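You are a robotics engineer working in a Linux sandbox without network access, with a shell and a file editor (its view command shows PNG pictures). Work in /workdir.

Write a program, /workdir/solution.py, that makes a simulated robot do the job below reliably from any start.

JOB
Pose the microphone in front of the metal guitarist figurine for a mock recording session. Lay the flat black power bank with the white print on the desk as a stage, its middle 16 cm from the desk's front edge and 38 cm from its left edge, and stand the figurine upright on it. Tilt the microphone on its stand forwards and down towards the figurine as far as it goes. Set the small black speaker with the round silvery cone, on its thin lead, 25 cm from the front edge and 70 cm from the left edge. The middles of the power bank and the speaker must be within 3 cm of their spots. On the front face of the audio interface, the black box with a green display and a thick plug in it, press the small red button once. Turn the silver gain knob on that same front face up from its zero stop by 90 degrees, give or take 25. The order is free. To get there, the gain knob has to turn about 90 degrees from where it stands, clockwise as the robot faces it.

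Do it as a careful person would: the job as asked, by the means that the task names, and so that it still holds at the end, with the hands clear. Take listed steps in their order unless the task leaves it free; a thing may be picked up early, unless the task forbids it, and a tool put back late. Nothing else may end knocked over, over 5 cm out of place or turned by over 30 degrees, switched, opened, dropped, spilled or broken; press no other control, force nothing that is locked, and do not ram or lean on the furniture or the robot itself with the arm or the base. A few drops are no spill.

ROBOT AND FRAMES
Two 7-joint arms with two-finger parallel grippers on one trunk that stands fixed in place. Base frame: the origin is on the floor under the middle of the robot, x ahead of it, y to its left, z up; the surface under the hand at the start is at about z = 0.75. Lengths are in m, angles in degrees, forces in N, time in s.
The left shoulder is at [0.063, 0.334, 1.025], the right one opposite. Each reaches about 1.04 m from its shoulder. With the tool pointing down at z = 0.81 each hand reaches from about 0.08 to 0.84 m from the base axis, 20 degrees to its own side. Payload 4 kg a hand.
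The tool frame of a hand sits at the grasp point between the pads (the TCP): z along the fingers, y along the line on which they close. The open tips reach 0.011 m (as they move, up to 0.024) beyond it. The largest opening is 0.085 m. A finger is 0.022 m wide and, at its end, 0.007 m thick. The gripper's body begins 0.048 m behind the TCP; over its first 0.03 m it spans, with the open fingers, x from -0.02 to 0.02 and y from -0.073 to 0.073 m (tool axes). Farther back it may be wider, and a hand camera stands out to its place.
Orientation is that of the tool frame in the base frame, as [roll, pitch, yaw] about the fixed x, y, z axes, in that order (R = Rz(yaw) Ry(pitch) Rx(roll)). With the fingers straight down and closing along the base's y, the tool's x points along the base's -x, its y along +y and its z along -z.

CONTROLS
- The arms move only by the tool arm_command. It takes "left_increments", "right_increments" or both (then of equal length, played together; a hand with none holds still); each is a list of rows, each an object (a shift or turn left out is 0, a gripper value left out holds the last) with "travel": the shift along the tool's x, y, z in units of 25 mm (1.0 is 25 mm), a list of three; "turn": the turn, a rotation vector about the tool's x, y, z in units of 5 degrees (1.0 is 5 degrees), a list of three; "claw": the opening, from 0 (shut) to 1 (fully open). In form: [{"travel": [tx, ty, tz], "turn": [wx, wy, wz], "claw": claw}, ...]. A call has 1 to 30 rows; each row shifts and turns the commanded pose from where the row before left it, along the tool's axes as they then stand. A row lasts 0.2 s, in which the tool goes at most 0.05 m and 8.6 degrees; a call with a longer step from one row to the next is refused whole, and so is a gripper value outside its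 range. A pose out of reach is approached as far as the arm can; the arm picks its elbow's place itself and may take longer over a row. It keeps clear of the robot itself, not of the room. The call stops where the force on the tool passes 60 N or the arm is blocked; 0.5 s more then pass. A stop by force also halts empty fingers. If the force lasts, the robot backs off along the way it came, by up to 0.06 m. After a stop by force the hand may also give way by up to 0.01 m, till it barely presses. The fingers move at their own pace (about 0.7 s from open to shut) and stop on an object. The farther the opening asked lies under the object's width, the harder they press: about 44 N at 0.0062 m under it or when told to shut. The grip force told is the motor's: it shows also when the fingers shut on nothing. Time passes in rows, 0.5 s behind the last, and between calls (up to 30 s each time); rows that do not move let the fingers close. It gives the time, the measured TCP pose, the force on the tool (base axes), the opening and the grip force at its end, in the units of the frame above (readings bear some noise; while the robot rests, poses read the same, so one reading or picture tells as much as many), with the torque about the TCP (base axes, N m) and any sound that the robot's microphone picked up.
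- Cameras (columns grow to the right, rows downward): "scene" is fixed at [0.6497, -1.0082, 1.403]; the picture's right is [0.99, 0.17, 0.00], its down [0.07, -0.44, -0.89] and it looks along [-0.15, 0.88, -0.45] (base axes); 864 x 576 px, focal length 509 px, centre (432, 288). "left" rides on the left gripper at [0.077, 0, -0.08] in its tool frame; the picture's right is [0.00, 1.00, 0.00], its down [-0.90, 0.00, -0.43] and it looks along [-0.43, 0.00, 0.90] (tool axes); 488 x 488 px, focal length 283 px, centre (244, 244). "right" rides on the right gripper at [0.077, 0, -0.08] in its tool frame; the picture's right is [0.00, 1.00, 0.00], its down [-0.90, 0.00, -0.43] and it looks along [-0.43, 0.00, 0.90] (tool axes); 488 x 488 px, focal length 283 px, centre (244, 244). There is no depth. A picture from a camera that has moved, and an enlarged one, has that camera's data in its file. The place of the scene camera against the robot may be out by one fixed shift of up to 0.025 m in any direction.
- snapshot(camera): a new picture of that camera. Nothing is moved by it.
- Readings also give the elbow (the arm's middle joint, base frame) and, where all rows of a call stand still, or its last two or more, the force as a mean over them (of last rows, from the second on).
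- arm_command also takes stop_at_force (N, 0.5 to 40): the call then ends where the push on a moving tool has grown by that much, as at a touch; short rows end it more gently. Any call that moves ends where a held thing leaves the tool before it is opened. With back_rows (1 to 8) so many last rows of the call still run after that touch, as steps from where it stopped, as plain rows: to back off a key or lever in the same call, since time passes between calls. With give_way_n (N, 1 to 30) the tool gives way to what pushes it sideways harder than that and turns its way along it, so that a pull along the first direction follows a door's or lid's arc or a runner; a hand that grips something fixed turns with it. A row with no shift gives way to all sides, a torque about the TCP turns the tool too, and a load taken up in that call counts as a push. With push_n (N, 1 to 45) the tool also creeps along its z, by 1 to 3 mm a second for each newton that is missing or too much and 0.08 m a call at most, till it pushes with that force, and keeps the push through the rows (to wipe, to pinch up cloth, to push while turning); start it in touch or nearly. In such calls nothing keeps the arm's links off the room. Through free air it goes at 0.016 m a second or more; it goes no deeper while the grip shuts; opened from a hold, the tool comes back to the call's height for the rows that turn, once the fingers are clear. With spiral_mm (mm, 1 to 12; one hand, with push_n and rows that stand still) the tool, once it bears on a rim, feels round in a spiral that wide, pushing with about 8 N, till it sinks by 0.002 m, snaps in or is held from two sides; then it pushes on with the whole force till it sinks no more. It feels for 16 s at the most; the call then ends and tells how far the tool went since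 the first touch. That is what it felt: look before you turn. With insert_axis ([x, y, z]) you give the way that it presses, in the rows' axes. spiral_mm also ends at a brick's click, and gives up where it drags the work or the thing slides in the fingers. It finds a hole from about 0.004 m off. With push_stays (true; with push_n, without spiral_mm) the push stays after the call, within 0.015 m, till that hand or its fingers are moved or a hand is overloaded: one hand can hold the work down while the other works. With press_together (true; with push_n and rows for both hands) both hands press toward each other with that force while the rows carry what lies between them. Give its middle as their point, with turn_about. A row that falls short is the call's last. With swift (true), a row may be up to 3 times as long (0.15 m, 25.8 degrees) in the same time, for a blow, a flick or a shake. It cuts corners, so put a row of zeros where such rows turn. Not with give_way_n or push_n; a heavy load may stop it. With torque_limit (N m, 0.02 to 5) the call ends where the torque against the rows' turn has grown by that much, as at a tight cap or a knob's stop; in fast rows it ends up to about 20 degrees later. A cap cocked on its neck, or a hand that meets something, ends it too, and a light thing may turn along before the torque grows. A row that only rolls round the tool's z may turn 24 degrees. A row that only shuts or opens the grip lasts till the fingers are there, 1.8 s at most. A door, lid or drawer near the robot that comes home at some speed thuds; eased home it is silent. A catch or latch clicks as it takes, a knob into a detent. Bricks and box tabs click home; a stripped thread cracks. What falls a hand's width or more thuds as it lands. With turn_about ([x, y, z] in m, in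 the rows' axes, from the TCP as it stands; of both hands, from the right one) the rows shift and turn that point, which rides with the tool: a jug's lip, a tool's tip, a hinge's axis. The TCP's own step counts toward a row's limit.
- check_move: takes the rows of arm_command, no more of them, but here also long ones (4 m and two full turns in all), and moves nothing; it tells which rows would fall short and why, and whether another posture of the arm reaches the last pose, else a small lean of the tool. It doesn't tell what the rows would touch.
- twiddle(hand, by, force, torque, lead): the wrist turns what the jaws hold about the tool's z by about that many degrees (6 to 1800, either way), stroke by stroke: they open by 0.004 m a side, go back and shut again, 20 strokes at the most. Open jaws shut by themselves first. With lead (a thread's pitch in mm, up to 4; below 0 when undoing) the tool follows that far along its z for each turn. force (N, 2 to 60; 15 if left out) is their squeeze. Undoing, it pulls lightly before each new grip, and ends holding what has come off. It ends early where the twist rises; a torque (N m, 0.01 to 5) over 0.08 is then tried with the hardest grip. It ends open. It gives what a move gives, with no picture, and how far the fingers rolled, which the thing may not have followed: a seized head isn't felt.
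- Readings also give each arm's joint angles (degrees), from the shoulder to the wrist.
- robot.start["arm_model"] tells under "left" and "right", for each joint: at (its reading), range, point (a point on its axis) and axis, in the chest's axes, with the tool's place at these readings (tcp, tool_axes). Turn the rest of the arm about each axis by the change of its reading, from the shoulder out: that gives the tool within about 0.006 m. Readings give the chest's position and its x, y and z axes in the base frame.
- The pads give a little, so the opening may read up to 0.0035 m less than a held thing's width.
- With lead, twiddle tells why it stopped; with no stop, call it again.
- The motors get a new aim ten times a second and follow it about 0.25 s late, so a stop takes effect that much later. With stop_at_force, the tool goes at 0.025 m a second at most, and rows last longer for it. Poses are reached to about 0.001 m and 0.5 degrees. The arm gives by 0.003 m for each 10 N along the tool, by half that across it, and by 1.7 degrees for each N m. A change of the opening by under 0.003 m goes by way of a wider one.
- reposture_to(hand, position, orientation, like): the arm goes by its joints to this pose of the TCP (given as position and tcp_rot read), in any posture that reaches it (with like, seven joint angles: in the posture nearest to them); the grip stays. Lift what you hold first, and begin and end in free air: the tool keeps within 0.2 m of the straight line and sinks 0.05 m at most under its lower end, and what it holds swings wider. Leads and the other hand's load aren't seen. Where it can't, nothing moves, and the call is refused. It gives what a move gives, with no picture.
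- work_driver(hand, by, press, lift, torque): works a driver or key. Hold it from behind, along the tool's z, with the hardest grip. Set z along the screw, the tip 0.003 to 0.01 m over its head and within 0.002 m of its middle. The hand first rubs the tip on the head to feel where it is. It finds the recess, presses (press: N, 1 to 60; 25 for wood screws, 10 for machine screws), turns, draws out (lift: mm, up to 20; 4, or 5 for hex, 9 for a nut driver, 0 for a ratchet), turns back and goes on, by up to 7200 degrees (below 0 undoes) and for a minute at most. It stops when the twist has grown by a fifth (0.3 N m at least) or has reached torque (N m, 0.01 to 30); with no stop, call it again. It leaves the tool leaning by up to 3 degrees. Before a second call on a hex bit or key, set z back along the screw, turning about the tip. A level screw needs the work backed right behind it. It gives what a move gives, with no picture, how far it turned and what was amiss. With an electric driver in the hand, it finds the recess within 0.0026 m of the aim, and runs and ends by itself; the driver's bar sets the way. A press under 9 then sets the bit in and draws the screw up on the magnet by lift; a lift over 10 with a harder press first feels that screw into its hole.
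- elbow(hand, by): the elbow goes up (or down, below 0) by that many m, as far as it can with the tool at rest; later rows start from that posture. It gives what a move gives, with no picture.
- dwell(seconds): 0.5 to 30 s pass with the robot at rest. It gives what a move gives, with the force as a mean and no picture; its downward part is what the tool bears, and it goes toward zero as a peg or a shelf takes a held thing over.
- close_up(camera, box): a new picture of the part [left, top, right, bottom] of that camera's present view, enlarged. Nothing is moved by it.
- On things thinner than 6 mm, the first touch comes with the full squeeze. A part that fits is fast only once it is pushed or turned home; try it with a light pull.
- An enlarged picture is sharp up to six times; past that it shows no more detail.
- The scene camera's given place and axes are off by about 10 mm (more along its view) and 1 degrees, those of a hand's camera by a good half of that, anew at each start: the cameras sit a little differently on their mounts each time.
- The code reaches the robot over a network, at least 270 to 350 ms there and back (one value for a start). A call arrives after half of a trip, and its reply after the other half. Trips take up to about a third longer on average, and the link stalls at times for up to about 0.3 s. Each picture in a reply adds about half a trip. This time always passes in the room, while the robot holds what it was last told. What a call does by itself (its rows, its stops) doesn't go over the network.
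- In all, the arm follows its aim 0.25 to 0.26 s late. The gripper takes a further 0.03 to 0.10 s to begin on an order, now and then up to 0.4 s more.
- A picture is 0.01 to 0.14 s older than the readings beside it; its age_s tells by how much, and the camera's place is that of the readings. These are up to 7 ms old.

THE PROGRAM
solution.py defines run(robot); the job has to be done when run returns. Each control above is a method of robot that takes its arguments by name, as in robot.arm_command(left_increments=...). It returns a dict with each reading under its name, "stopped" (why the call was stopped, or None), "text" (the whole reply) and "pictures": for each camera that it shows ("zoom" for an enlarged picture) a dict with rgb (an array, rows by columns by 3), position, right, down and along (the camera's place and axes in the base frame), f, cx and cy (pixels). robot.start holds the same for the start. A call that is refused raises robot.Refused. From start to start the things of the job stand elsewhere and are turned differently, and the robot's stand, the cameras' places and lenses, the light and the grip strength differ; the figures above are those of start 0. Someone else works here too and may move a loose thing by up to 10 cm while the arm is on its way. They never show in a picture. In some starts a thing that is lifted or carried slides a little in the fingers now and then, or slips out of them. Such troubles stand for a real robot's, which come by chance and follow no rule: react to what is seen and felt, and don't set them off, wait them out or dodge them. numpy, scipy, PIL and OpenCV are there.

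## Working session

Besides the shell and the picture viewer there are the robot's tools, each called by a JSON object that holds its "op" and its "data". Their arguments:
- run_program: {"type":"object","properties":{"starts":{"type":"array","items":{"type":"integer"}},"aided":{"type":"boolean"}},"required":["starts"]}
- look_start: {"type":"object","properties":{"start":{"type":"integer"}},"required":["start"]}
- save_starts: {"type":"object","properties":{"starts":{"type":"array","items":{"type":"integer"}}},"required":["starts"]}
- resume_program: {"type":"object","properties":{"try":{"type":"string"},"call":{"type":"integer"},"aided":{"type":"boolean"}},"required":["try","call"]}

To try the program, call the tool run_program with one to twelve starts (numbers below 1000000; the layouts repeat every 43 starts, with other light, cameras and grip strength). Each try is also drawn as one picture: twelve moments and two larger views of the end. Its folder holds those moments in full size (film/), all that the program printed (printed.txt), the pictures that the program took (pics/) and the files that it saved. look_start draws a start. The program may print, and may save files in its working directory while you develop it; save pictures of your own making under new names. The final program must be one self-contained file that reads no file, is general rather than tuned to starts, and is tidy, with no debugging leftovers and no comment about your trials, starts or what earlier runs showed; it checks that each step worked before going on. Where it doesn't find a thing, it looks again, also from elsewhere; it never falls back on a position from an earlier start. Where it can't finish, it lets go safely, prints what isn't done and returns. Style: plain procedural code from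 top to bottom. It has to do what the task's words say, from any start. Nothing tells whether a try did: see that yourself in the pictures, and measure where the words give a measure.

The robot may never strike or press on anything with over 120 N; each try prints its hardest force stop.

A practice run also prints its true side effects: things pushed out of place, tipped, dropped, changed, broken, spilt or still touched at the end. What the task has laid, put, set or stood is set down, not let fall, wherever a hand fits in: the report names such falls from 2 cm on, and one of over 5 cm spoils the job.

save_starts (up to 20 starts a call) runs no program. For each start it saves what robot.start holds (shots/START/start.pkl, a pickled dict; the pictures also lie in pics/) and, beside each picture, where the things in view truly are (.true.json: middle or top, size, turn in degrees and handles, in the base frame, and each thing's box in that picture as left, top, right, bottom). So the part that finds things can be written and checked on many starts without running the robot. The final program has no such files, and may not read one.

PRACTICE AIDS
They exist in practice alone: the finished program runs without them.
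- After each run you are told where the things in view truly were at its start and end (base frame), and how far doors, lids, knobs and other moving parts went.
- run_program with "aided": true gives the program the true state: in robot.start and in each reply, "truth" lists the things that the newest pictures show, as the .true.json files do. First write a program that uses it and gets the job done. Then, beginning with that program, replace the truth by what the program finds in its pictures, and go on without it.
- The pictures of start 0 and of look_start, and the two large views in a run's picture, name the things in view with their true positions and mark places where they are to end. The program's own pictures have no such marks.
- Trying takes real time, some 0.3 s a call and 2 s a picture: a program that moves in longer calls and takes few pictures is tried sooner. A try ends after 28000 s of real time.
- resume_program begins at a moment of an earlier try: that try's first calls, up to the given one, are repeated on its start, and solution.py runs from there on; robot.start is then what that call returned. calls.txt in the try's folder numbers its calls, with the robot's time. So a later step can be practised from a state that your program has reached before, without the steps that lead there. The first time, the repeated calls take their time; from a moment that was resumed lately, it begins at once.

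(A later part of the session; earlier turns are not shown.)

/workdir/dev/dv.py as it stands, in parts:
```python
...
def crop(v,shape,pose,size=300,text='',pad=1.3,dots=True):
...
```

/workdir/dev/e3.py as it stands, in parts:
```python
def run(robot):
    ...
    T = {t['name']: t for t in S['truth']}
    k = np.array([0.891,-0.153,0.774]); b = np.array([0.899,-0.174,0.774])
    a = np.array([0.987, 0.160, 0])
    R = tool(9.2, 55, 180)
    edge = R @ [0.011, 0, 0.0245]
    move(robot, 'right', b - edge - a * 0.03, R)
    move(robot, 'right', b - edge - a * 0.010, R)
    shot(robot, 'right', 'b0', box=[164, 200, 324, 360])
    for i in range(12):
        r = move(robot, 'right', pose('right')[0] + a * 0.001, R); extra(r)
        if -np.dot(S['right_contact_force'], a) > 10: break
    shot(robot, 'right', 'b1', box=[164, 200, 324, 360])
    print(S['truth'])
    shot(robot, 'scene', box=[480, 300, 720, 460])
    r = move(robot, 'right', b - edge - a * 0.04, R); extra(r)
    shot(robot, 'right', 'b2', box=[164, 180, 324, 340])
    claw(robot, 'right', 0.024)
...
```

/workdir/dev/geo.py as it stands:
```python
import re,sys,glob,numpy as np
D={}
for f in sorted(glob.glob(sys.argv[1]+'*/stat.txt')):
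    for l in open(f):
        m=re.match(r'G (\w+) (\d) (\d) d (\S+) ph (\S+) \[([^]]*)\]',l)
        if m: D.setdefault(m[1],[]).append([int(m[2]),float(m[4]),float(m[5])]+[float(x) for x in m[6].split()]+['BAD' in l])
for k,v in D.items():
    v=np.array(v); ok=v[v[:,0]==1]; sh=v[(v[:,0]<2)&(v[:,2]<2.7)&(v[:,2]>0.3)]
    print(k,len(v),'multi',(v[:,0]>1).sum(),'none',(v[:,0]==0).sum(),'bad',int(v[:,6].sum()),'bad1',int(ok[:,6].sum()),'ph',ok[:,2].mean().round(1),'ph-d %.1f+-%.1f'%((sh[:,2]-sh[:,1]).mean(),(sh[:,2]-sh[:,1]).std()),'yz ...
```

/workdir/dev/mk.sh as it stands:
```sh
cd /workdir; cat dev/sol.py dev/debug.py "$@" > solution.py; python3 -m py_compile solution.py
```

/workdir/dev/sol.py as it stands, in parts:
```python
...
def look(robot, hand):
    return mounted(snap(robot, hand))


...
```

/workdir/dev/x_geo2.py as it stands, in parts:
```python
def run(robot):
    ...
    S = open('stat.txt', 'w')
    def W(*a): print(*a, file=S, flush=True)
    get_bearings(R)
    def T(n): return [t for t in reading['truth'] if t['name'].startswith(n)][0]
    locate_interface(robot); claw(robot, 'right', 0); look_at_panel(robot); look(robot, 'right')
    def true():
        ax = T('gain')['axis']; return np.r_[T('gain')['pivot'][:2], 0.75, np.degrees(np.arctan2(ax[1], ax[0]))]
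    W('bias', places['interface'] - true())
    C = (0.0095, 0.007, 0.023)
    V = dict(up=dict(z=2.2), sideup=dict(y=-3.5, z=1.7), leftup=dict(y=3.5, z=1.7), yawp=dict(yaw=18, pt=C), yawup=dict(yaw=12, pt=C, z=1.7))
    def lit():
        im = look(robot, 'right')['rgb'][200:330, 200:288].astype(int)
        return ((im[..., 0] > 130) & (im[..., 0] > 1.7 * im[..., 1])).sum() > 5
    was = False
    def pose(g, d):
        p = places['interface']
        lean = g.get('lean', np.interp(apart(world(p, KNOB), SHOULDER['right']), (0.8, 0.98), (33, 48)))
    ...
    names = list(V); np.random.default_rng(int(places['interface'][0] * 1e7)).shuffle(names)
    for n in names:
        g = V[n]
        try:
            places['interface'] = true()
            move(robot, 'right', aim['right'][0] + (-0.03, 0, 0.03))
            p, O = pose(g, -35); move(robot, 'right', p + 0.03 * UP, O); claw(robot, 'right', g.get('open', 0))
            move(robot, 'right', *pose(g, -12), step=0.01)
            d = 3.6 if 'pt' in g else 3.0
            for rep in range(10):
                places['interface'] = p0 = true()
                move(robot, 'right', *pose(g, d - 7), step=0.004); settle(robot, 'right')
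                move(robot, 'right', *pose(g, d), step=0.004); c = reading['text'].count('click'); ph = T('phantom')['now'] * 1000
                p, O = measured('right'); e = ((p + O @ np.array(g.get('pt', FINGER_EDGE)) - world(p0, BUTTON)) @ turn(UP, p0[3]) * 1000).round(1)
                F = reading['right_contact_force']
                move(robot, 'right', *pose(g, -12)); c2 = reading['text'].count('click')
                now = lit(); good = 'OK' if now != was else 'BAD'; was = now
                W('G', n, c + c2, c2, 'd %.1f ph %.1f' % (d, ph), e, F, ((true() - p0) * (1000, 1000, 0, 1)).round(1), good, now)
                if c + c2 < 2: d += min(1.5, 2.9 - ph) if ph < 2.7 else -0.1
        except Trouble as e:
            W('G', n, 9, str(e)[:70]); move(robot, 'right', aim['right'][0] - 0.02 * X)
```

{"op": "run_program", "data": {"starts": [43,44,47,49,50,56,57,62], "aided": true}}

```text
start 43: the program ran to its end; ended at 318 s after 264 calls; force stops 0; side effects: strap roll tipped; interface was pushed out of place; picture: runs/025_start43/film.png
truly, at the start (base frame, m): power bank middle [0.405, -0.089, 0.76], turned -90.0 degrees; desk front strip top [0.405, -0.35, 0.75], turned -90.0 degrees; guitarist figurine middle [0.363, -0.19, 0.839], turned 5.0 degrees; microphone middle [0.806, 0.145, 1.135], turned to -20.0 degrees (shut -25.0, open 25.0); gain knob middle [0.891, -0.153, 0.774], turned to 0.0 degrees (shut 0.0, open 270.0); small speaker middle [0.639, -0.478, 0.758], turned -139.0 degrees
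truly, at the end (base frame, m): power bank middle [0.405, -0.089, 0.76], turned -90.0 degrees; desk front strip top [0.405, -0.35, 0.75], turned -90.0 degrees; guitarist figurine middle [0.363, -0.19, 0.839], turned 5.0 degrees; microphone middle [0.806, 0.145, 1.135], turned to -20.0 degrees (shut -25.0, open 25.0); phantom power button middle [0.953, -0.167, 0.774], slid to -0.0 (shut 0.0, open 0.003); gain knob middle [0.942, -0.148, 0.774], turned to 17.1 degrees (shut 0.0, open 270.0); small speaker middle [0.639, -0.478, 0.758], turned -139.0 degrees; tangled thin wire middle [0.922, -0.235, 0.755]; coiled thin wire middle [0.881, -0.223, 0.752]; microphone plug middle [0.913, -0.111, 0.774], turned -72.0 degrees; tangled thin wire middle [0.883, -0.236, 0.754]; thin wire middle [0.964, -0.24, 0.751]; thin wire middle [0.865, -0.248, 0.752]; audio interface middle [1.002, -0.125, 0.773], turned -72.0 degrees; volume knob middle [0.989, -0.107, 0.802], turned to 0.0 degrees (shut 0.0, open 270.0); cable strap roll middle [0.835, -0.107, 0.768], turned -28.0 degrees
truly, parts that move: microphone turns from -25 (shut) to 25 (open) degrees: -20 at the start, -20 to -20 on the way, -20 at the end; gain knob turns from 0 (shut) to 270 (open) degrees: 0 at the start, 0 to 17.1 on the way, 17.1 at the end; head thumb screw turns from 0 (shut) to 180 (open) degrees: 0 at the start, 0 to 0 on the way, 0 at the end; microphone pole slides from 0 (shut) to 60 (open) mm: -0 at the start, -0 to -0 on the way, -0 at the end; mute button slides from 0 (shut) to 3 (open) mm: -0 at the start, -0 to -0 on the way, -0 at the end; left alt key slides from 0 (shut) to 4 (open) mm: -0 at the start, -0 to -0 on the way, -0 at the end; system key slides from 0 (shut) to 4 (open) mm: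 -0 at the start, -0 to -0 on the way, -0 at the end; left control key slides from 0 (shut) to 4 (open) mm: -0 at the start, -0 to -0 on the way, -0 at the end

start 44: the program ran to its end; ended at 334 s after 269 calls; force stops 0; side effects: strap roll tipped; interface was pushed out of place; picture: runs/025_start44/film.png
truly, at the start (base frame, m): power bank middle [0.411, -0.012, 0.76], turned -90.0 degrees; desk front strip top [0.405, -0.3, 0.75], turned -90.0 degrees; guitarist figurine middle [0.452, -0.163, 0.839], turned -147.0 degrees; microphone middle [0.806, 0.195, 1.135], turned to -20.0 degrees (shut -25.0, open 25.0); gain knob middle [0.891, -0.103, 0.774], turned to 0.0 degrees (shut 0.0, open 270.0); small speaker middle [0.622, -0.339, 0.758], turned 106.0 degrees
truly, at the end (base frame, m): power bank middle [0.411, -0.012, 0.76], turned -90.0 degrees; desk front strip top [0.405, -0.3, 0.75], turned -90.0 degrees; guitarist figurine middle [0.452, -0.163, 0.839], turned -147.0 degrees; microphone middle [0.806, 0.195, 1.135], turned to -20.0 degrees (shut -25.0, open 25.0); phantom power button middle [0.975, -0.108, 0.774], slid to -0.0 (shut 0.0, open 0.003); gain knob middle [0.963, -0.089, 0.774], turned to 17.1 degrees (shut 0.0, open 270.0); small speaker middle [0.622, -0.339, 0.758], turned 106.0 degrees; microphone plug middle [0.931, -0.055, 0.774], turned -68.0 degrees; tangled thin wire middle [0.923, -0.185, 0.755]; thin wire middle [0.964, -0.19, 0.751]; coiled thin wire middle [0.881, -0.173, 0.752]; tangled thin wire middle [0.883, -0.187, 0.754]; audio interface middle [1.021, -0.062, 0.773], turned -68.0 degrees; volume knob middle [1.007, -0.045, 0.802], turned to 0.0 degrees (shut 0.0, open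 270.0); cable strap roll middle [0.85, -0.061, 0.768], turned -4.0 degrees; thin wire middle [0.865, -0.198, 0.752]
truly, parts that move: microphone turns from -25 (shut) to 25 (open) degrees: -20 at the start, -20 to -20 on the way, -20 at the end; gain knob turns from 0 (shut) to 270 (open) degrees: 0 at the start, 0 to 17.1 on the way, 17.1 at the end; head thumb screw turns from 0 (shut) to 180 (open) degrees: 0 at the start, 0 to 0 on the way, 0 at the end; microphone pole slides from 0 (shut) to 60 (open) mm: -0 at the start, -0 to -0 on the way, -0 at the end; mute button slides from 0 (shut) to 3 (open) mm: -0 at the start, -0 to -0 on the way, -0 at the end; space key slides from 0 (shut) to 4 (open) mm: -0 at the start, -0 to -0 on the way, -0 at the end; left alt key slides from 0 (shut) to 4 (open) mm: -0 at the start, -0 to -0 on the way, -0 at the end; system key slides from 0 (shut) to 4 (open) mm: -0 at the start, -0 to -0 on the way, -0 at the end

start 47: the program ran to its end; ended at 338 s after 271 calls; force stops 0; side effects: none; picture: runs/025_start47/film.png
truly, at the start (base frame, m): power bank middle [0.434, 0.112, 0.76], turned -90.0 degrees; desk front strip top [0.455, -0.25, 0.75], turned -90.0 degrees; guitarist figurine middle [0.391, -0.044, 0.839], turned -63.0 degrees; microphone middle [0.856, 0.245, 1.135], turned to -20.0 degrees (shut -25.0, open 25.0); gain knob middle [0.941, -0.053, 0.774], turned to 0.0 degrees (shut 0.0, open 270.0); small speaker middle [0.655, -0.202, 0.758], turned 100.0 degrees
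truly, at the end (base frame, m): power bank middle [0.434, 0.112, 0.76], turned -90.0 degrees; desk front strip top [0.455, -0.25, 0.75], turned -90.0 degrees; guitarist figurine middle [0.391, -0.044, 0.839], turned -63.0 degrees; microphone middle [0.856, 0.245, 1.135], turned to -20.0 degrees (shut -25.0, open 25.0); phantom power button middle [0.999, -0.072, 0.774], slid to -0.0 (shut 0.0, open 0.003); gain knob middle [0.987, -0.053, 0.774], turned to 2.2 degrees (shut 0.0, open 270.0); small speaker middle [0.655, -0.202, 0.758], turned 100.0 degrees; coiled thin wire middle [0.931, -0.123, 0.752]; tangled thin wire middle [0.933, -0.136, 0.754]; tangled thin wire middle [0.973, -0.135, 0.755]; microphone plug middle [0.955, -0.018, 0.774], turned -68.0 degrees; thin wire middle [0.915, -0.148, 0.752]; thin wire middle [1.014, -0.14, 0.751]; adapter cord middle [0.875, -0.148, 0.759]; black power adapter middle [0.941, -0.192, 0.789], turned -92.0 degrees; barrel plug middle [0.847, -0.078, 0.754], turned -80.0 degrees
truly, parts that move: microphone turns from -25 (shut) to 25 (open) degrees: -20 at the start, -20 to -20 on the way, -20 at the end; gain knob turns from 0 (shut) to 270 (open) degrees: 0 at the start, 0 to 2.2 on the way, 2.2 at the end; head thumb screw turns from 0 (shut) to 180 (open) degrees: 0 at the start, 0 to 0 on the way, 0 at the end; mute button slides from 0 (shut) to 3 (open) mm: -0 at the start, -0 to -0 on the way, -0 at the end; microphone pole slides from 0 (shut) to 60 (open) mm: -0 at the start, -0 to -0 on the way, -0 at the end; space key slides from 0 (shut) to 4 (open) mm: -0 at the start, -0 to -0 on the way, -0 at the end; left alt key slides from 0 (shut) to 4 (open) mm: -0 at the start, -0 to -0 on the way, -0 at the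 end; left control key slides from 0 (shut) to 4 (open) mm: -0 at the start, -0 to -0 on the way, -0 at the end

start 49: the program ran to its end; ended at 319 s after 267 calls; force stops 0; side effects: strap roll tipped; interface was pushed out of place; picture: runs/025_start49/film.png
truly, at the start (base frame, m): power bank middle [0.403, -0.016, 0.76], turned -90.0 degrees; desk front strip top [0.405, -0.3, 0.75], turned -90.0 degrees; guitarist figurine middle [0.43, -0.147, 0.839], turned -124.0 degrees; microphone middle [0.806, 0.195, 1.135], turned to -20.0 degrees (shut -25.0, open 25.0); phantom power button middle [0.899, -0.124, 0.774], slid to -0.0 (shut 0.0, open 0.003); gain knob middle [0.891, -0.103, 0.774], turned to 0.0 degrees (shut 0.0, open 270.0); small speaker middle [0.68, -0.197, 0.758], turned 145.0 degrees
truly, at the end (base frame, m): power bank middle [0.403, -0.016, 0.76], turned -90.0 degrees; desk front strip top [0.405, -0.3, 0.75], turned -90.0 degrees; guitarist figurine middle [0.43, -0.147, 0.839], turned -124.0 degrees; microphone middle [0.806, 0.195, 1.135], turned to -20.0 degrees (shut -25.0, open 25.0); phantom power button middle [0.961, -0.116, 0.774], slid to -0.0 (shut 0.0, open 0.003); gain knob middle [0.95, -0.096, 0.774], turned to 1.7 degrees (shut 0.0, open 270.0); small speaker middle [0.68, -0.197, 0.758], turned 145.0 degrees; tangled thin wire middle [0.922, -0.185, 0.755]; microphone plug middle [0.922, -0.059, 0.774], turned -73.0 degrees; coiled thin wire middle [0.881, -0.173, 0.752]; tangled thin wire middle [0.883, -0.186, 0.754]; thin wire middle [0.964, -0.19, 0.751]; audio interface middle [1.01, -0.075, 0.773], turned -73.0 degrees; thin wire middle [0.865, -0.198, 0.752]; volume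 knob middle [0.998, -0.057, 0.802], turned to 0.0 degrees (shut 0.0, open 270.0); cable strap roll middle [0.84, -0.056, 0.768], turned -32.0 degrees
truly, parts that move: microphone turns from -25 (shut) to 25 (open) degrees: -20 at the start, -20 to -20 on the way, -20 at the end; phantom power button slides from 0 (shut) to 3 (open) mm: -0 at the start, -0 to 3 on the way, -0 at the end; gain knob turns from 0 (shut) to 270 (open) degrees: 0 at the start, 0 to 12.2 on the way, 1.7 at the end; head thumb screw turns from 0 (shut) to 180 (open) degrees: 0 at the start, 0 to 0 on the way, 0 at the end; microphone pole slides from 0 (shut) to 60 (open) mm: -0 at the start, -0 to -0 on the way, -0 at the end; mute button slides from 0 (shut) to 3 (open) mm: -0 at the start, -0 to -0 on the way, -0 at the end; system key slides from 0 (shut) to 4 (open) mm: -0 at the start, -0 to -0 on the way, -0 at the end; left control key slides from 0 (shut) to 4 (open) mm: -0 at the start, -0 to -0 on the way, -0 at the end

start 50: the program ran to its end; ended at 328 s after 263 calls; force stops 0; side effects: strap roll tipped; interface was pushed out of place; picture: runs/025_start50/film.png
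truly, at the start (base frame, m): power bank middle [0.413, 0.176, 0.76], turned -90.0 degrees; desk front strip top [0.355, -0.25, 0.75], turned -90.0 degrees; guitarist figurine middle [0.366, -0.09, 0.839], turned -112.0 degrees; microphone middle [0.756, 0.245, 1.135], turned to -20.0 degrees (shut -25.0, open 25.0); gain knob middle [0.841, -0.053, 0.774], turned to 0.0 degrees (shut 0.0, open 270.0); small speaker middle [0.573, -0.274, 0.758], turned -73.0 degrees
truly, at the end (base frame, m): power bank middle [0.413, 0.176, 0.76], turned -90.0 degrees; desk front strip top [0.355, -0.25, 0.75], turned -90.0 degrees; guitarist figurine middle [0.366, -0.09, 0.839], turned -112.0 degrees; microphone middle [0.756, 0.245, 1.135], turned to -20.0 degrees (shut -25.0, open 25.0); phantom power button middle [0.929, -0.059, 0.774], slid to -0.0 (shut 0.0, open 0.003); gain knob middle [0.917, -0.04, 0.774], turned to 18.9 degrees (shut 0.0, open 270.0); small speaker middle [0.573, -0.274, 0.758], turned -73.0 degrees; microphone plug middle [0.887, -0.004, 0.774], turned -69.0 degrees; tangled thin wire middle [0.872, -0.135, 0.755]; thin wire middle [0.914, -0.14, 0.751]; coiled thin wire middle [0.831, -0.123, 0.752]; audio interface middle [0.976, -0.014, 0.773], turned -69.0 degrees; volume knob middle [0.963, 0.003, 0.802], turned to 0.0 degrees (shut 0.0, open 270.0); cable strap roll middle [0.806, -0.013, 0.768], turned 154.0 degrees; thin wire middle [0.815, -0.148, 0.752]; black power adapter middle [0.841, -0.192, 0.789], turned -93.0 degrees
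truly, parts that move: microphone turns from -25 (shut) to 25 (open) degrees: -20 at the start, -20 to -20 on the way, -20 at the end; gain knob turns from 0 (shut) to 270 (open) degrees: 0 at the start, 0 to 18.9 on the way, 18.9 at the end; head thumb screw turns from 0 (shut) to 180 (open) degrees: 0 at the start, 0 to 0 on the way, 0 at the end; microphone pole slides from 0 (shut) to 60 (open) mm: -0 at the start, -0 to -0 on the way, -0 at the end; mute button slides from 0 (shut) to 3 (open) mm: -0 at the start, -0 to -0 on the way, -0 at the end; space key slides from 0 (shut) to 4 (open) mm: -0 at the start, -0 to -0 on the way, -0 at the end; phantom power button slides from 0 (shut) to 3 (open) mm: -0 at the start, -0 to 3 on the way, -0 at the end; right alt key slides from 0 (shut) to 4 (open) mm: -0 at the start, -0 to -0 on the way, -0 at the end

start 56: the program ran to its end; ended at 329 s after 268 calls; force stops 0; side effects: strap roll tipped; interface was pushed out of place; picture: runs/025_start56/film.png
truly, at the start (base frame, m): power bank middle [0.4, 0.149, 0.76], turned -90.0 degrees; desk front strip top [0.405, -0.25, 0.75], turned -90.0 degrees; guitarist figurine middle [0.396, 0.041, 0.839], turned -48.0 degrees; microphone middle [0.806, 0.245, 1.135], turned to -20.0 degrees (shut -25.0, open 25.0); gain knob middle [0.891, -0.053, 0.774], turned to 0.0 degrees (shut 0.0, open 270.0); small speaker middle [0.57, -0.339, 0.758], turned 7.0 degrees
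truly, at the end (base frame, m): power bank middle [0.4, 0.149, 0.76], turned -90.0 degrees; desk front strip top [0.405, -0.25, 0.75], turned -90.0 degrees; guitarist figurine middle [0.396, 0.041, 0.839], turned -48.0 degrees; microphone middle [0.806, 0.245, 1.135], turned to -20.0 degrees (shut -25.0, open 25.0); phantom power button middle [0.972, -0.061, 0.774], slid to -0.0 (shut 0.0, open 0.003); gain knob middle [0.96, -0.042, 0.774], turned to 15.3 degrees (shut 0.0, open 270.0); small speaker middle [0.57, -0.339, 0.758], turned 7.0 degrees; microphone plug middle [0.929, -0.007, 0.774], turned -69.0 degrees; tangled thin wire middle [0.922, -0.135, 0.755]; thin wire middle [0.964, -0.14, 0.751]; coiled thin wire middle [0.881, -0.123, 0.752]; tangled thin wire middle [0.883, -0.136, 0.754]; audio interface middle [1.018, -0.016, 0.773], turned -69.0 degrees; volume knob middle [1.005, 0.001, 0.802], turned to 0.0 degrees (shut 0.0, open 270.0); thin wire middle [0.865, -0.148, 0.752]; cable strap roll middle [0.848, -0.012, 0.768], turned -24.0 degrees
truly, parts that move: microphone turns from -25 (shut) to 25 (open) degrees: -20 at the start, -20 to -20 on the way, -20 at the end; gain knob turns from 0 (shut) to 270 (open) degrees: 0 at the start, 0 to 15.3 on the way, 15.3 at the end; head thumb screw turns from 0 (shut) to 180 (open) degrees: 0 at the start, 0 to 0 on the way, 0 at the end; microphone pole slides from 0 (shut) to 60 (open) mm: -0 at the start, -0 to -0 on the way, -0 at the end; mute button slides from 0 (shut) to 3 (open) mm: -0 at the start, -0 to -0 on the way, -0 at the end; space key slides from 0 (shut) to 4 (open) mm: -0 at the start, -0 to -0 on the way, -0 at the end; right alt key slides from 0 (shut) to 4 (open) mm: -0 at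 the start, -0 to -0 on the way, -0 at the end; left control key slides from 0 (shut) to 4 (open) mm: -0 at the start, -0 to -0 on the way, -0 at the end

start 57: the program ran to its end; ended at 305 s after 259 calls; force stops 0; side effects: none; picture: runs/025_start57/film.png
truly, at the start (base frame, m): power bank middle [0.368, 0.189, 0.76], turned -90.0 degrees; desk front strip top [0.405, -0.25, 0.75], turned -90.0 degrees; guitarist figurine middle [0.398, 0.019, 0.839], turned 53.0 degrees; microphone middle [0.806, 0.245, 1.135], turned to -20.0 degrees (shut -25.0, open 25.0); gain knob middle [0.891, -0.053, 0.774], turned to 0.0 degrees (shut 0.0, open 270.0); small speaker middle [0.607, -0.263, 0.758], turned -24.0 degrees
truly, at the end (base frame, m): power bank middle [0.368, 0.189, 0.76], turned -90.0 degrees; desk front strip top [0.405, -0.25, 0.75], turned -90.0 degrees; guitarist figurine middle [0.398, 0.019, 0.839], turned 53.0 degrees; microphone middle [0.806, 0.245, 1.135], turned to -20.0 degrees (shut -25.0, open 25.0); phantom power button middle [0.947, -0.066, 0.774], slid to -0.0 (shut 0.0, open 0.003); gain knob middle [0.937, -0.046, 0.774], turned to 3.0 degrees (shut 0.0, open 270.0); small speaker middle [0.607, -0.263, 0.758], turned -24.0 degrees; coiled thin wire middle [0.881, -0.123, 0.752]; tangled thin wire middle [0.922, -0.135, 0.755]; microphone plug middle [0.911, -0.007, 0.774], turned -75.0 degrees; thin wire middle [0.964, -0.14, 0.751]; thin wire middle [0.865, -0.148, 0.752]; audio interface middle [0.998, -0.027, 0.773], turned -75.0 degrees; volume knob middle [0.987, -0.008, 0.802], turned to 0.0 degrees (shut 0.0, open 270.0); cable strap roll middle [0.832, -0.005, 0.768], turned -37.0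 degrees; adapter cord middle [0.825, -0.147, 0.76]
truly, parts that move: microphone turns from -25 (shut) to 25 (open) degrees: -20 at the start, -20 to -20 on the way, -20 at the end; gain knob turns from 0 (shut) to 270 (open) degrees: 0 at the start, 0 to 3.7 on the way, 3 at the end; head thumb screw turns from 0 (shut) to 180 (open) degrees: 0 at the start, 0 to 0 on the way, 0 at the end; microphone pole slides from 0 (shut) to 60 (open) mm: -0 at the start, -0 to -0 on the way, -0 at the end; mute button slides from 0 (shut) to 3 (open) mm: -0 at the start, -0 to -0 on the way, -0 at the end; space key slides from 0 (shut) to 4 (open) mm: -0 at the start, -0 to -0 on the way, -0 at the end; v key slides from 0 (shut) to 4 (open) mm: -0 at the start, -0 to -0 on the way, -0 at the end; right alt key slides from 0 (shut) to 4 (open) mm: -0 at the start, -0 to -0 on the way, -0 at the end

start 62: the program ran to its end; ended at 314 s after 257 calls; force stops 0; side effects: strap roll tipped; picture: runs/025_start62/film.png
truly, at the start (base frame, m): power bank middle [0.345, 0.127, 0.76], turned -90.0 degrees; desk front strip top [0.355, -0.25, 0.75], turned -90.0 degrees; guitarist figurine middle [0.387, -0.037, 0.839], turned 145.0 degrees; microphone middle [0.756, 0.245, 1.135], turned to -20.0 degrees (shut -25.0, open 25.0); gain knob middle [0.841, -0.053, 0.774], turned to 0.0 degrees (shut 0.0, open 270.0); small speaker middle [0.584, -0.129, 0.758], turned -160.0 degrees
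truly, at the end (base frame, m): power bank middle [0.345, 0.127, 0.76], turned -90.0 degrees; guitarist figurine middle [0.387, -0.037, 0.839], turned 145.0 degrees; phantom power button middle [0.901, -0.066, 0.774], slid to -0.0 (shut 0.0, open 0.003); gain knob middle [0.891, -0.046, 0.774], turned to 10.3 degrees (shut 0.0, open 270.0); small speaker middle [0.584, -0.129, 0.758], turned -160.0 degrees; tangled thin wire middle [0.872, -0.135, 0.755]; coiled thin wire middle [0.831, -0.123, 0.752]; microphone plug middle [0.862, -0.009, 0.774], turned -73.0 degrees; tangled thin wire middle [0.833, -0.136, 0.754]; thin wire middle [0.914, -0.14, 0.751]; thin wire middle [0.815, -0.148, 0.752]; audio interface middle [0.951, -0.024, 0.773], turned -73.0 degrees; volume knob middle [0.939, -0.006, 0.802], turned to 0.0 degrees (shut 0.0, open 270.0); cable strap roll middle [0.784, -0.007, 0.768], turned -31.0 degrees; black power adapter middle [0.841, -0.192, 0.789], turned -93.0 degrees; adapter cord middle [0.775, -0.147, 0.76]
truly, parts that move: microphone turns from -25 (shut) to 25 (open) degrees: -20 at the start, -20 to -20 on the way, -20 at the end; gain knob turns from 0 (shut) to 270 (open) degrees: 0 at the start, 0 to 10.3 on the way, 10.3 at the end; head thumb screw turns from 0 (shut) to 180 (open) degrees: 0 at the start, 0 to 0 on the way, 0 at the end; microphone pole slides from 0 (shut) to 60 (open) mm: -0 at the start, -0 to -0 on the way, -0 at the end; mute button slides from 0 (shut) to 3 (open) mm: -0 at the start, -0 to -0 on the way, -0 at the end; space key slides from 0 (shut) to 4 (open) mm: -0 at the start, -0 to -0 on the way, -0 at the end; phantom power button slides from 0 (shut) to 3 (open) mm: -0 at the start, -0 to 3 on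 the way, -0 at the end; left control key slides from 0 (shut) to 4 (open) mm: -0 at the start, -0 to -0 on the way, -0 at the end
```

```bash
cd /workdir/runs; python3 ../dev/geo.py 025; grep -E "^G [a-z0-9]* [2-9] |BAD" 025*/stat.txt | cut -c10-12,21-150 | sort -k2 | head -40
```

```text
sideup 80 multi 4 none 0 bad 61 bad1 60 ph 2.7 ph-d -1.1+-0.5 yz [-3.4  1.8] [0.6 0.9]
yawup 80 multi 1 none 55 bad 43 bad1 15 ph 1.7 ph-d -8.3+-4.2 yz [-0.   3.3] [0.6 1.3]
leftup 80 multi 7 none 2 bad 57 bad1 49 ph 2.7 ph-d -1.3+-0.8 yz [3.3 2.2] [0.6 0.9]
yawp 80 multi 0 none 3 bad 56 bad1 54 ph 2.6 ph-d -2.4+-1.3 yz [-0.5  0.2] [0.8 0.8]
up 80 multi 4 none 0 bad 68 bad1 64 ph 2.8 ph-d -0.9+-0.4 yz [0.  2.8] [0.7 0.9]
47/:G leftup 0 0 d 3.2 ph 0.6 [2.  4.4 4.6] [-3.7, -1.7, 2.5] [0. 0. 0. 0.] BAD False
56/:G leftup 0 0 d 3.7 ph 1.2 [3.6 4.8 4.8] [-3.0, -1.8, 2.5] [1. 1. 0. 0.] BAD False
43/:G leftup 1 0 d 2.8 ph 1.8 [0.8 2.5 1.1] [-3.0, -0.6, 0.4] [0. 0. 0. 0.] BAD False
44/:G leftup 1 0 d 2.9 ph 2.1 [0.6 2.8 2.7] [-2.5, -1.0, 0.3] [0. 0. 0. 0.] BAD False
43/:G leftup 1 0 d 2.9 ph 2.8 [2.4 3.3 1.7] [-4.0, -1.1, 1.2] [1.  0.  0.  0.5] BAD False
62/:G leftup 1 0 d 2.9 ph 2.9 [2.  3.3 2.2] [-3.4, 0.0, 2.2] [0. 0. 0. 0.] BAD False
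49/:G leftup 1 0 d 3.0 ph 2.4 [2.2 2.3 0.7] [-2.3, -0.9, 0.0] [1.  0.  0.  0.1] BAD False
57/:G leftup 1 0 d 3.0 ph 2.5 [1.  3.8 1.7] [-4.9, -0.8, 1.8] [0. 0. 0. 0.] BAD False
62/:G leftup 1 0 d 3.0 ph 2.8 [1.8 3.4 2.4] [-2.9, -0.1, 2.0] [0. 0. 0. 0.] BAD False
44/:G leftup 1 0 d 3.0 ph 2.9 [1.4 2.7 2.2] [-2.6, -0.5, 1.0] [0. 0. 0. 0.] BAD False
44/:G leftup 1 0 d 3.3 ph 2.1 [1.4 2.8 2.5] [-2.5, -1.3, 1.3] [0. 0. 0. 0.] BAD False
56/:G leftup 1 0 d 3.3 ph 2.5 [1.7 3.8 1.4] [-3.4, -1.0, 0.4] [0. 0. 0. 0.] BAD False
49/:G leftup 1 0 d 3.4 ph 2.0 [1.7 4.  2.8] [-3.2, -0.5, 1.0] [0. 0. 0. 0.] BAD False
57/:G leftup 1 0 d 3.4 ph 2.5 [1.1 4.2 2. ] [-5.3, -2.0, 2.1] [0. 0. 0. 0.] BAD False
57/:G leftup 1 0 d 3.4 ph 2.6 [1.3 4.  1.6] [-6.0, -0.9, 2.5] [0. 0. 0. 0.] BAD False
57/:G leftup 1 0 d 3.4 ph 2.6 [2.  3.6 2.2] [-4.6, -1.2, 2.1] [0. 0. 0. 0.] BAD False
50/:G leftup 1 0 d 3.4 ph 2.6 [2.  4.5 2.2] [-2.8, -0.2, 0.8] [0. 0. 0. 0.] BAD False
56/:G leftup 1 0 d 3.4 ph 2.7 [2.2 4.1 2.6] [-3.9, -2.7, 1.0] [0. 0. 0. 0.] BAD False
62/:G leftup 1 0 d 3.4 ph 2.7 [2.4 2.6 1.3] [-2.9, 0.0, 1.8] [1. 0. 0. 0.] BAD False
49/:G leftup 1 0 d 3.5 ph 2.7 [1.7 2.8 2.2] [-2.7, -2.0, 2.1] [0. 0. 0. 0.] BAD False
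57/:G leftup 1 0 d 3.5 ph 2.7 [1.8 3.7 1.3] [-4.6, -0.7, 1.3] [0. 0. 0. 0.] BAD False
57/:G leftup 1 0 d 3.5 ph 2.8 [1.3 3.8 2.1] [-4.6, -0.6, 2.3] [0. 0. 0. 0.] BAD False
62/:G leftup 1 0 d 3.5 ph 2.9 [2.3 3.4 2.4] [-3.4, -0.2, 0.8] [0. 0. 0. 0.] BAD False
56/:G leftup 1 0 d 3.5 ph 2.9 [2.3 3.6 2.5] [-4.3, -2.1, 2.7] [0. 0. 0. 0.] BAD False
57/:G leftup 1 0 d 3.6 ph 2.8 [1.9 3.9 1.8] [-3.7, 0.9, 1.3] [0. 0. 0. 0.] BAD False
56/:G leftup 1 0 d 3.6 ph 2.8 [2.9 2.9 0.9] [-3.5, -0.9, 0.9] [1.  0.  0.  0.5] BAD False
57/:G leftup 1 0 d 3.6 ph 3.0 [1.6 3.5 1.9] [-4.5, -0.7, 2.3] [0. 0. 0. 0.] BAD False
43/:G leftup 1 0 d 3.7 ph 2.6 [1.8 2.7 2.1] [-3.8, -1.2, 0.7] [0. 0. 0. 0.] BAD False
57/:G leftup 1 0 d 3.7 ph 2.9 [1.9 3.4 1.5] [-2.7, -1.3, 2.1] [0.  0.  0.  0.6] BAD False
57/:G leftup 1 0 d 3.7 ph 2.9 [2.2 3.3 1.3] [-4.4, -0.5, 1.2] [1. 0. 0. 0.] BAD False
50/:G leftup 1 0 d 3.7 ph 3.0 [2.1 3.5 1.7] [-4.2, -0.7, 2.2] [0. 0. 0. 0.] BAD False
43/:G leftup 1 0 d 3.8 ph 2.9 [2.3 3.3 2.9] [-2.9, -1.5, 0.8] [0. 0. 0. 0.] BAD False
50/:G leftup 1 0 d 3.9 ph 2.3 [1.2 3.8 1.1] [-4.6, -1.4, 2.0] [0. 0. 0. 0.] BAD False
43/:G leftup 1 0 d 3.9 ph 2.6 [2.1 2.8 1.2] [-2.8, -1.1, 0.3] [1. 0. 0. 0.] BAD False
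43/:G leftup 1 0 d 3.9 ph 2.8 [3.3 3.7 3.9] [-3.1, -1.0, 1.4] [0. 0. 0. 0.] BAD False
44/:G leftup 1 0 d 3.9 ph 3.0 [2.7 3.  3.4] [-4.3, -2.3, 1.5] [0.  0.  0.  0.2] BAD False
44/:G leftup 1 0 d 4.0 ph 2.7 [2.9 3.  1.4] [-3.1, -1.8, 1.7] [2. 0. 0. 0.] BAD False
43/:G leftup 1 0 d 4.0 ph 3.0 [2.  3.  2.3] [-3.6, -0.9, 1.9] [0. 0. 0. 0.] BAD False
50/:G leftup 1 0 d 4.0 ph 3.0 [2.1 3.  1.9] [-4.2, -0.9, 2.4] [0. 0. 0. 0.] BAD False
44/:G leftup 1 0 d 4.1 ph 2.8 [2.2 2.  1.9] [-1.7, -2.4, 1.4] [0.  1.  0.  0.5] BAD False
```

```bash
cd /workdir/runs; ls 025_start44/pics/*.png | wc -l; cd ../dev; python3 - <<'EOF'
import glob,numpy as np
from PIL import Image
F=sorted(glob.glob('../runs/025_start44/pics/*right.png'))[-50:]
W=Image.new('RGB',(1400,700))
for k,f in enumerate(F): W.paste(Image.open(f).crop((174,170,314,310)),(140*(k%10),140*(k//10)))
W.save('../pics/g25.png')
EOF
awk '/^G/{printf "%s:%s ", $2,$3}' ../runs/025_start44/stat.txt
```

```text
64
yawup:1 yawup:0 yawup:1 yawup:1 yawup:1 yawup:0 yawup:0 yawup:1 yawup:0 yawup:0 sideup:1 sideup:1 sideup:1 sideup:3 sideup:1 sideup:2 sideup:1 sideup:1 sideup:1 sideup:1 up:1 up:1 up:1 up:1 up:1 up:2 up:1 up:1 up:1 up:1 yawp:1 yawp:1 yawp:1 yawp:1 yawp:1 yawp:1 yawp:1 yawp:1 yawp:1 yawp:1 leftup:1 leftup:1 leftup:1 leftup:1 leftup:1 leftup:1 leftup:1 leftup:1 leftup:1 leftup:1 
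```

View /workdir/pics/g25.png

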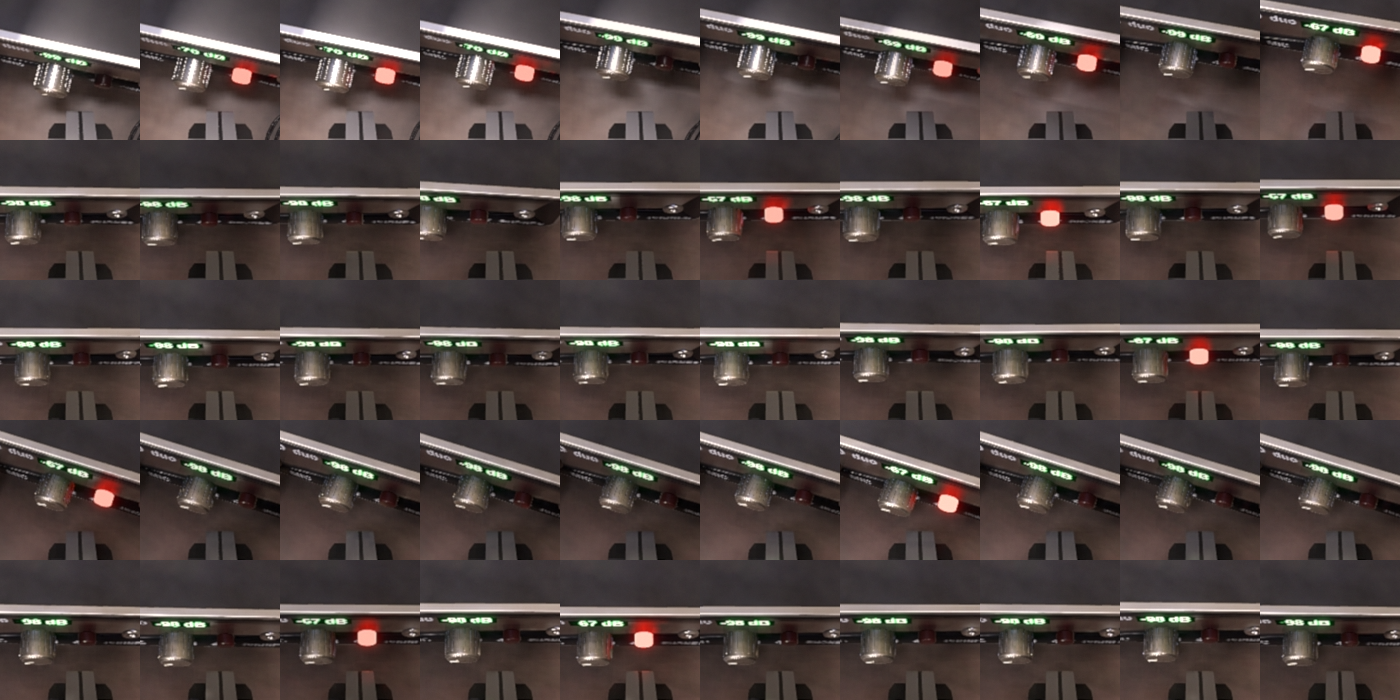

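```bash
cd /workdir/runs; grep -h -E "^G [a-z0-9]* [2-9] " 025*/stat.txt | sort | cut -c1-110; cd ../dev; python3 - <<'EOF'
s=open('x_geo2.py').read()
a=s.index("    C = (0.0095"); b=s.index("    def lit()")
s=s[:a]+"""    C = (0.0095, -0.0055, 0.023)
    V = dict(cornm=dict(yaw=-15, pt=C), rimp=dict(yaw=12, z=1), rimm=dict(yaw=-12, z=1), cornp=dict(yaw=15, y=-1, pt=(0.0095, 0.004, 0.023)))
"""+s[b:]
s=s.replace("        im = look(robot","        robot.dwell(seconds=2); im = look(robot").replace("200:288]","200:310]").replace("range(10)","range(12)").replace("3.6 if 'pt' in g else 3.0","3.0")
s=s.replace("d += min(1.5, 2.9 - ph) if ph < 2.7 else -0.1","d += min(1, 2.8 - ph) if ph < 2.5 else -0.2")
open('x_geo3.py','w').write(s)
EOF
sh mk.sh dev/x_geo3.py
```

```text
G leftup 2 0 d 2.8 ph 2.3 [3.8 2.1 4.8] [-2.6, -1.0, 3.1] [0. 0. 0. 0.] BAD False
G leftup 2 0 d 3.4 ph 2.7 [2.9 3.2 1. ] [-2.7, -0.2, 0.5] [1. 0. 0. 0.] BAD False
G leftup 2 0 d 5.5 ph 2.8 [2.5 3.3 1.3] [-3.5, -2.0, 2.3] [1. 0. 0. 0.] BAD False
G leftup 2 0 d 5.8 ph 2.7 [5.  1.9 0.7] [-3.0, 0.5, 0.8] [3.  0.  0.  1.8] BAD False
G leftup 2 0 d 5.8 ph 2.9 [5.2 3.5 1.7] [-3.6, -1.7, 1.8] [3.  1.  0.  0.6] BAD False
G leftup 3 0 d 4.1 ph 2.8 [3.5 5.6 2. ] [-3.7, 0.5, 1.3] [ 2.   2.   0.  -0.6] OK False
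G leftup 3 0 d 5.8 ph 1.9 [5.3 4.3 0.6] [-2.3, 0.7, -0.5] [ 6.   2.   0.  -3.6] BAD False
G sideup 2 0 d 3.8 ph 2.5 [ 4.6 -2.4  4.8] [-2.8, -0.5, 2.9] [1. 1. 0. 0.] OK True
G sideup 2 0 d 4.7 ph 2.9 [ 2.8 -4.   1.4] [-2.5, -1.8, 1.0] [1.  0.  0.  0.1] OK True
G sideup 2 0 d 4.8 ph 3.0 [ 3.6 -3.6  1. ] [-2.6, -1.9, 1.6] [2.  0.  0.  0.7] OK True
G sideup 3 0 d 3.8 ph -0.0 [ 3.1 -3.8  0.1] [-2.1, -1.7, 0.3] [-1.   6.   0.  -3.6] BAD False
G up 2 0 d 3.0 ph 2.3 [ 3.4 -0.2  4.3] [-3.7, -0.9, 2.3] [0. 0. 0. 0.] BAD True
G up 2 0 d 3.4 ph 2.3 [ 2.4 -0.8  4.2] [-3.1, -1.4, 2.2] [0. 0. 0. 0.] BAD False
G up 2 0 d 3.6 ph 3.0 [2.5 0.1 3.3] [-5.4, -0.5, 3.0] [0. 0. 0. 0.] BAD False
G up 2 0 d 4.6 ph 2.9 [ 4.1 -0.7  4.4] [-3.3, -0.6, 1.8] [0. 0. 0. 0.] BAD False
G yawup 2 0 d 7.0 ph 2.0 [ 6.3 -0.   2.9] [-5.1, -1.6, 2.0] [3.  1.  0.  0.6] OK True
```

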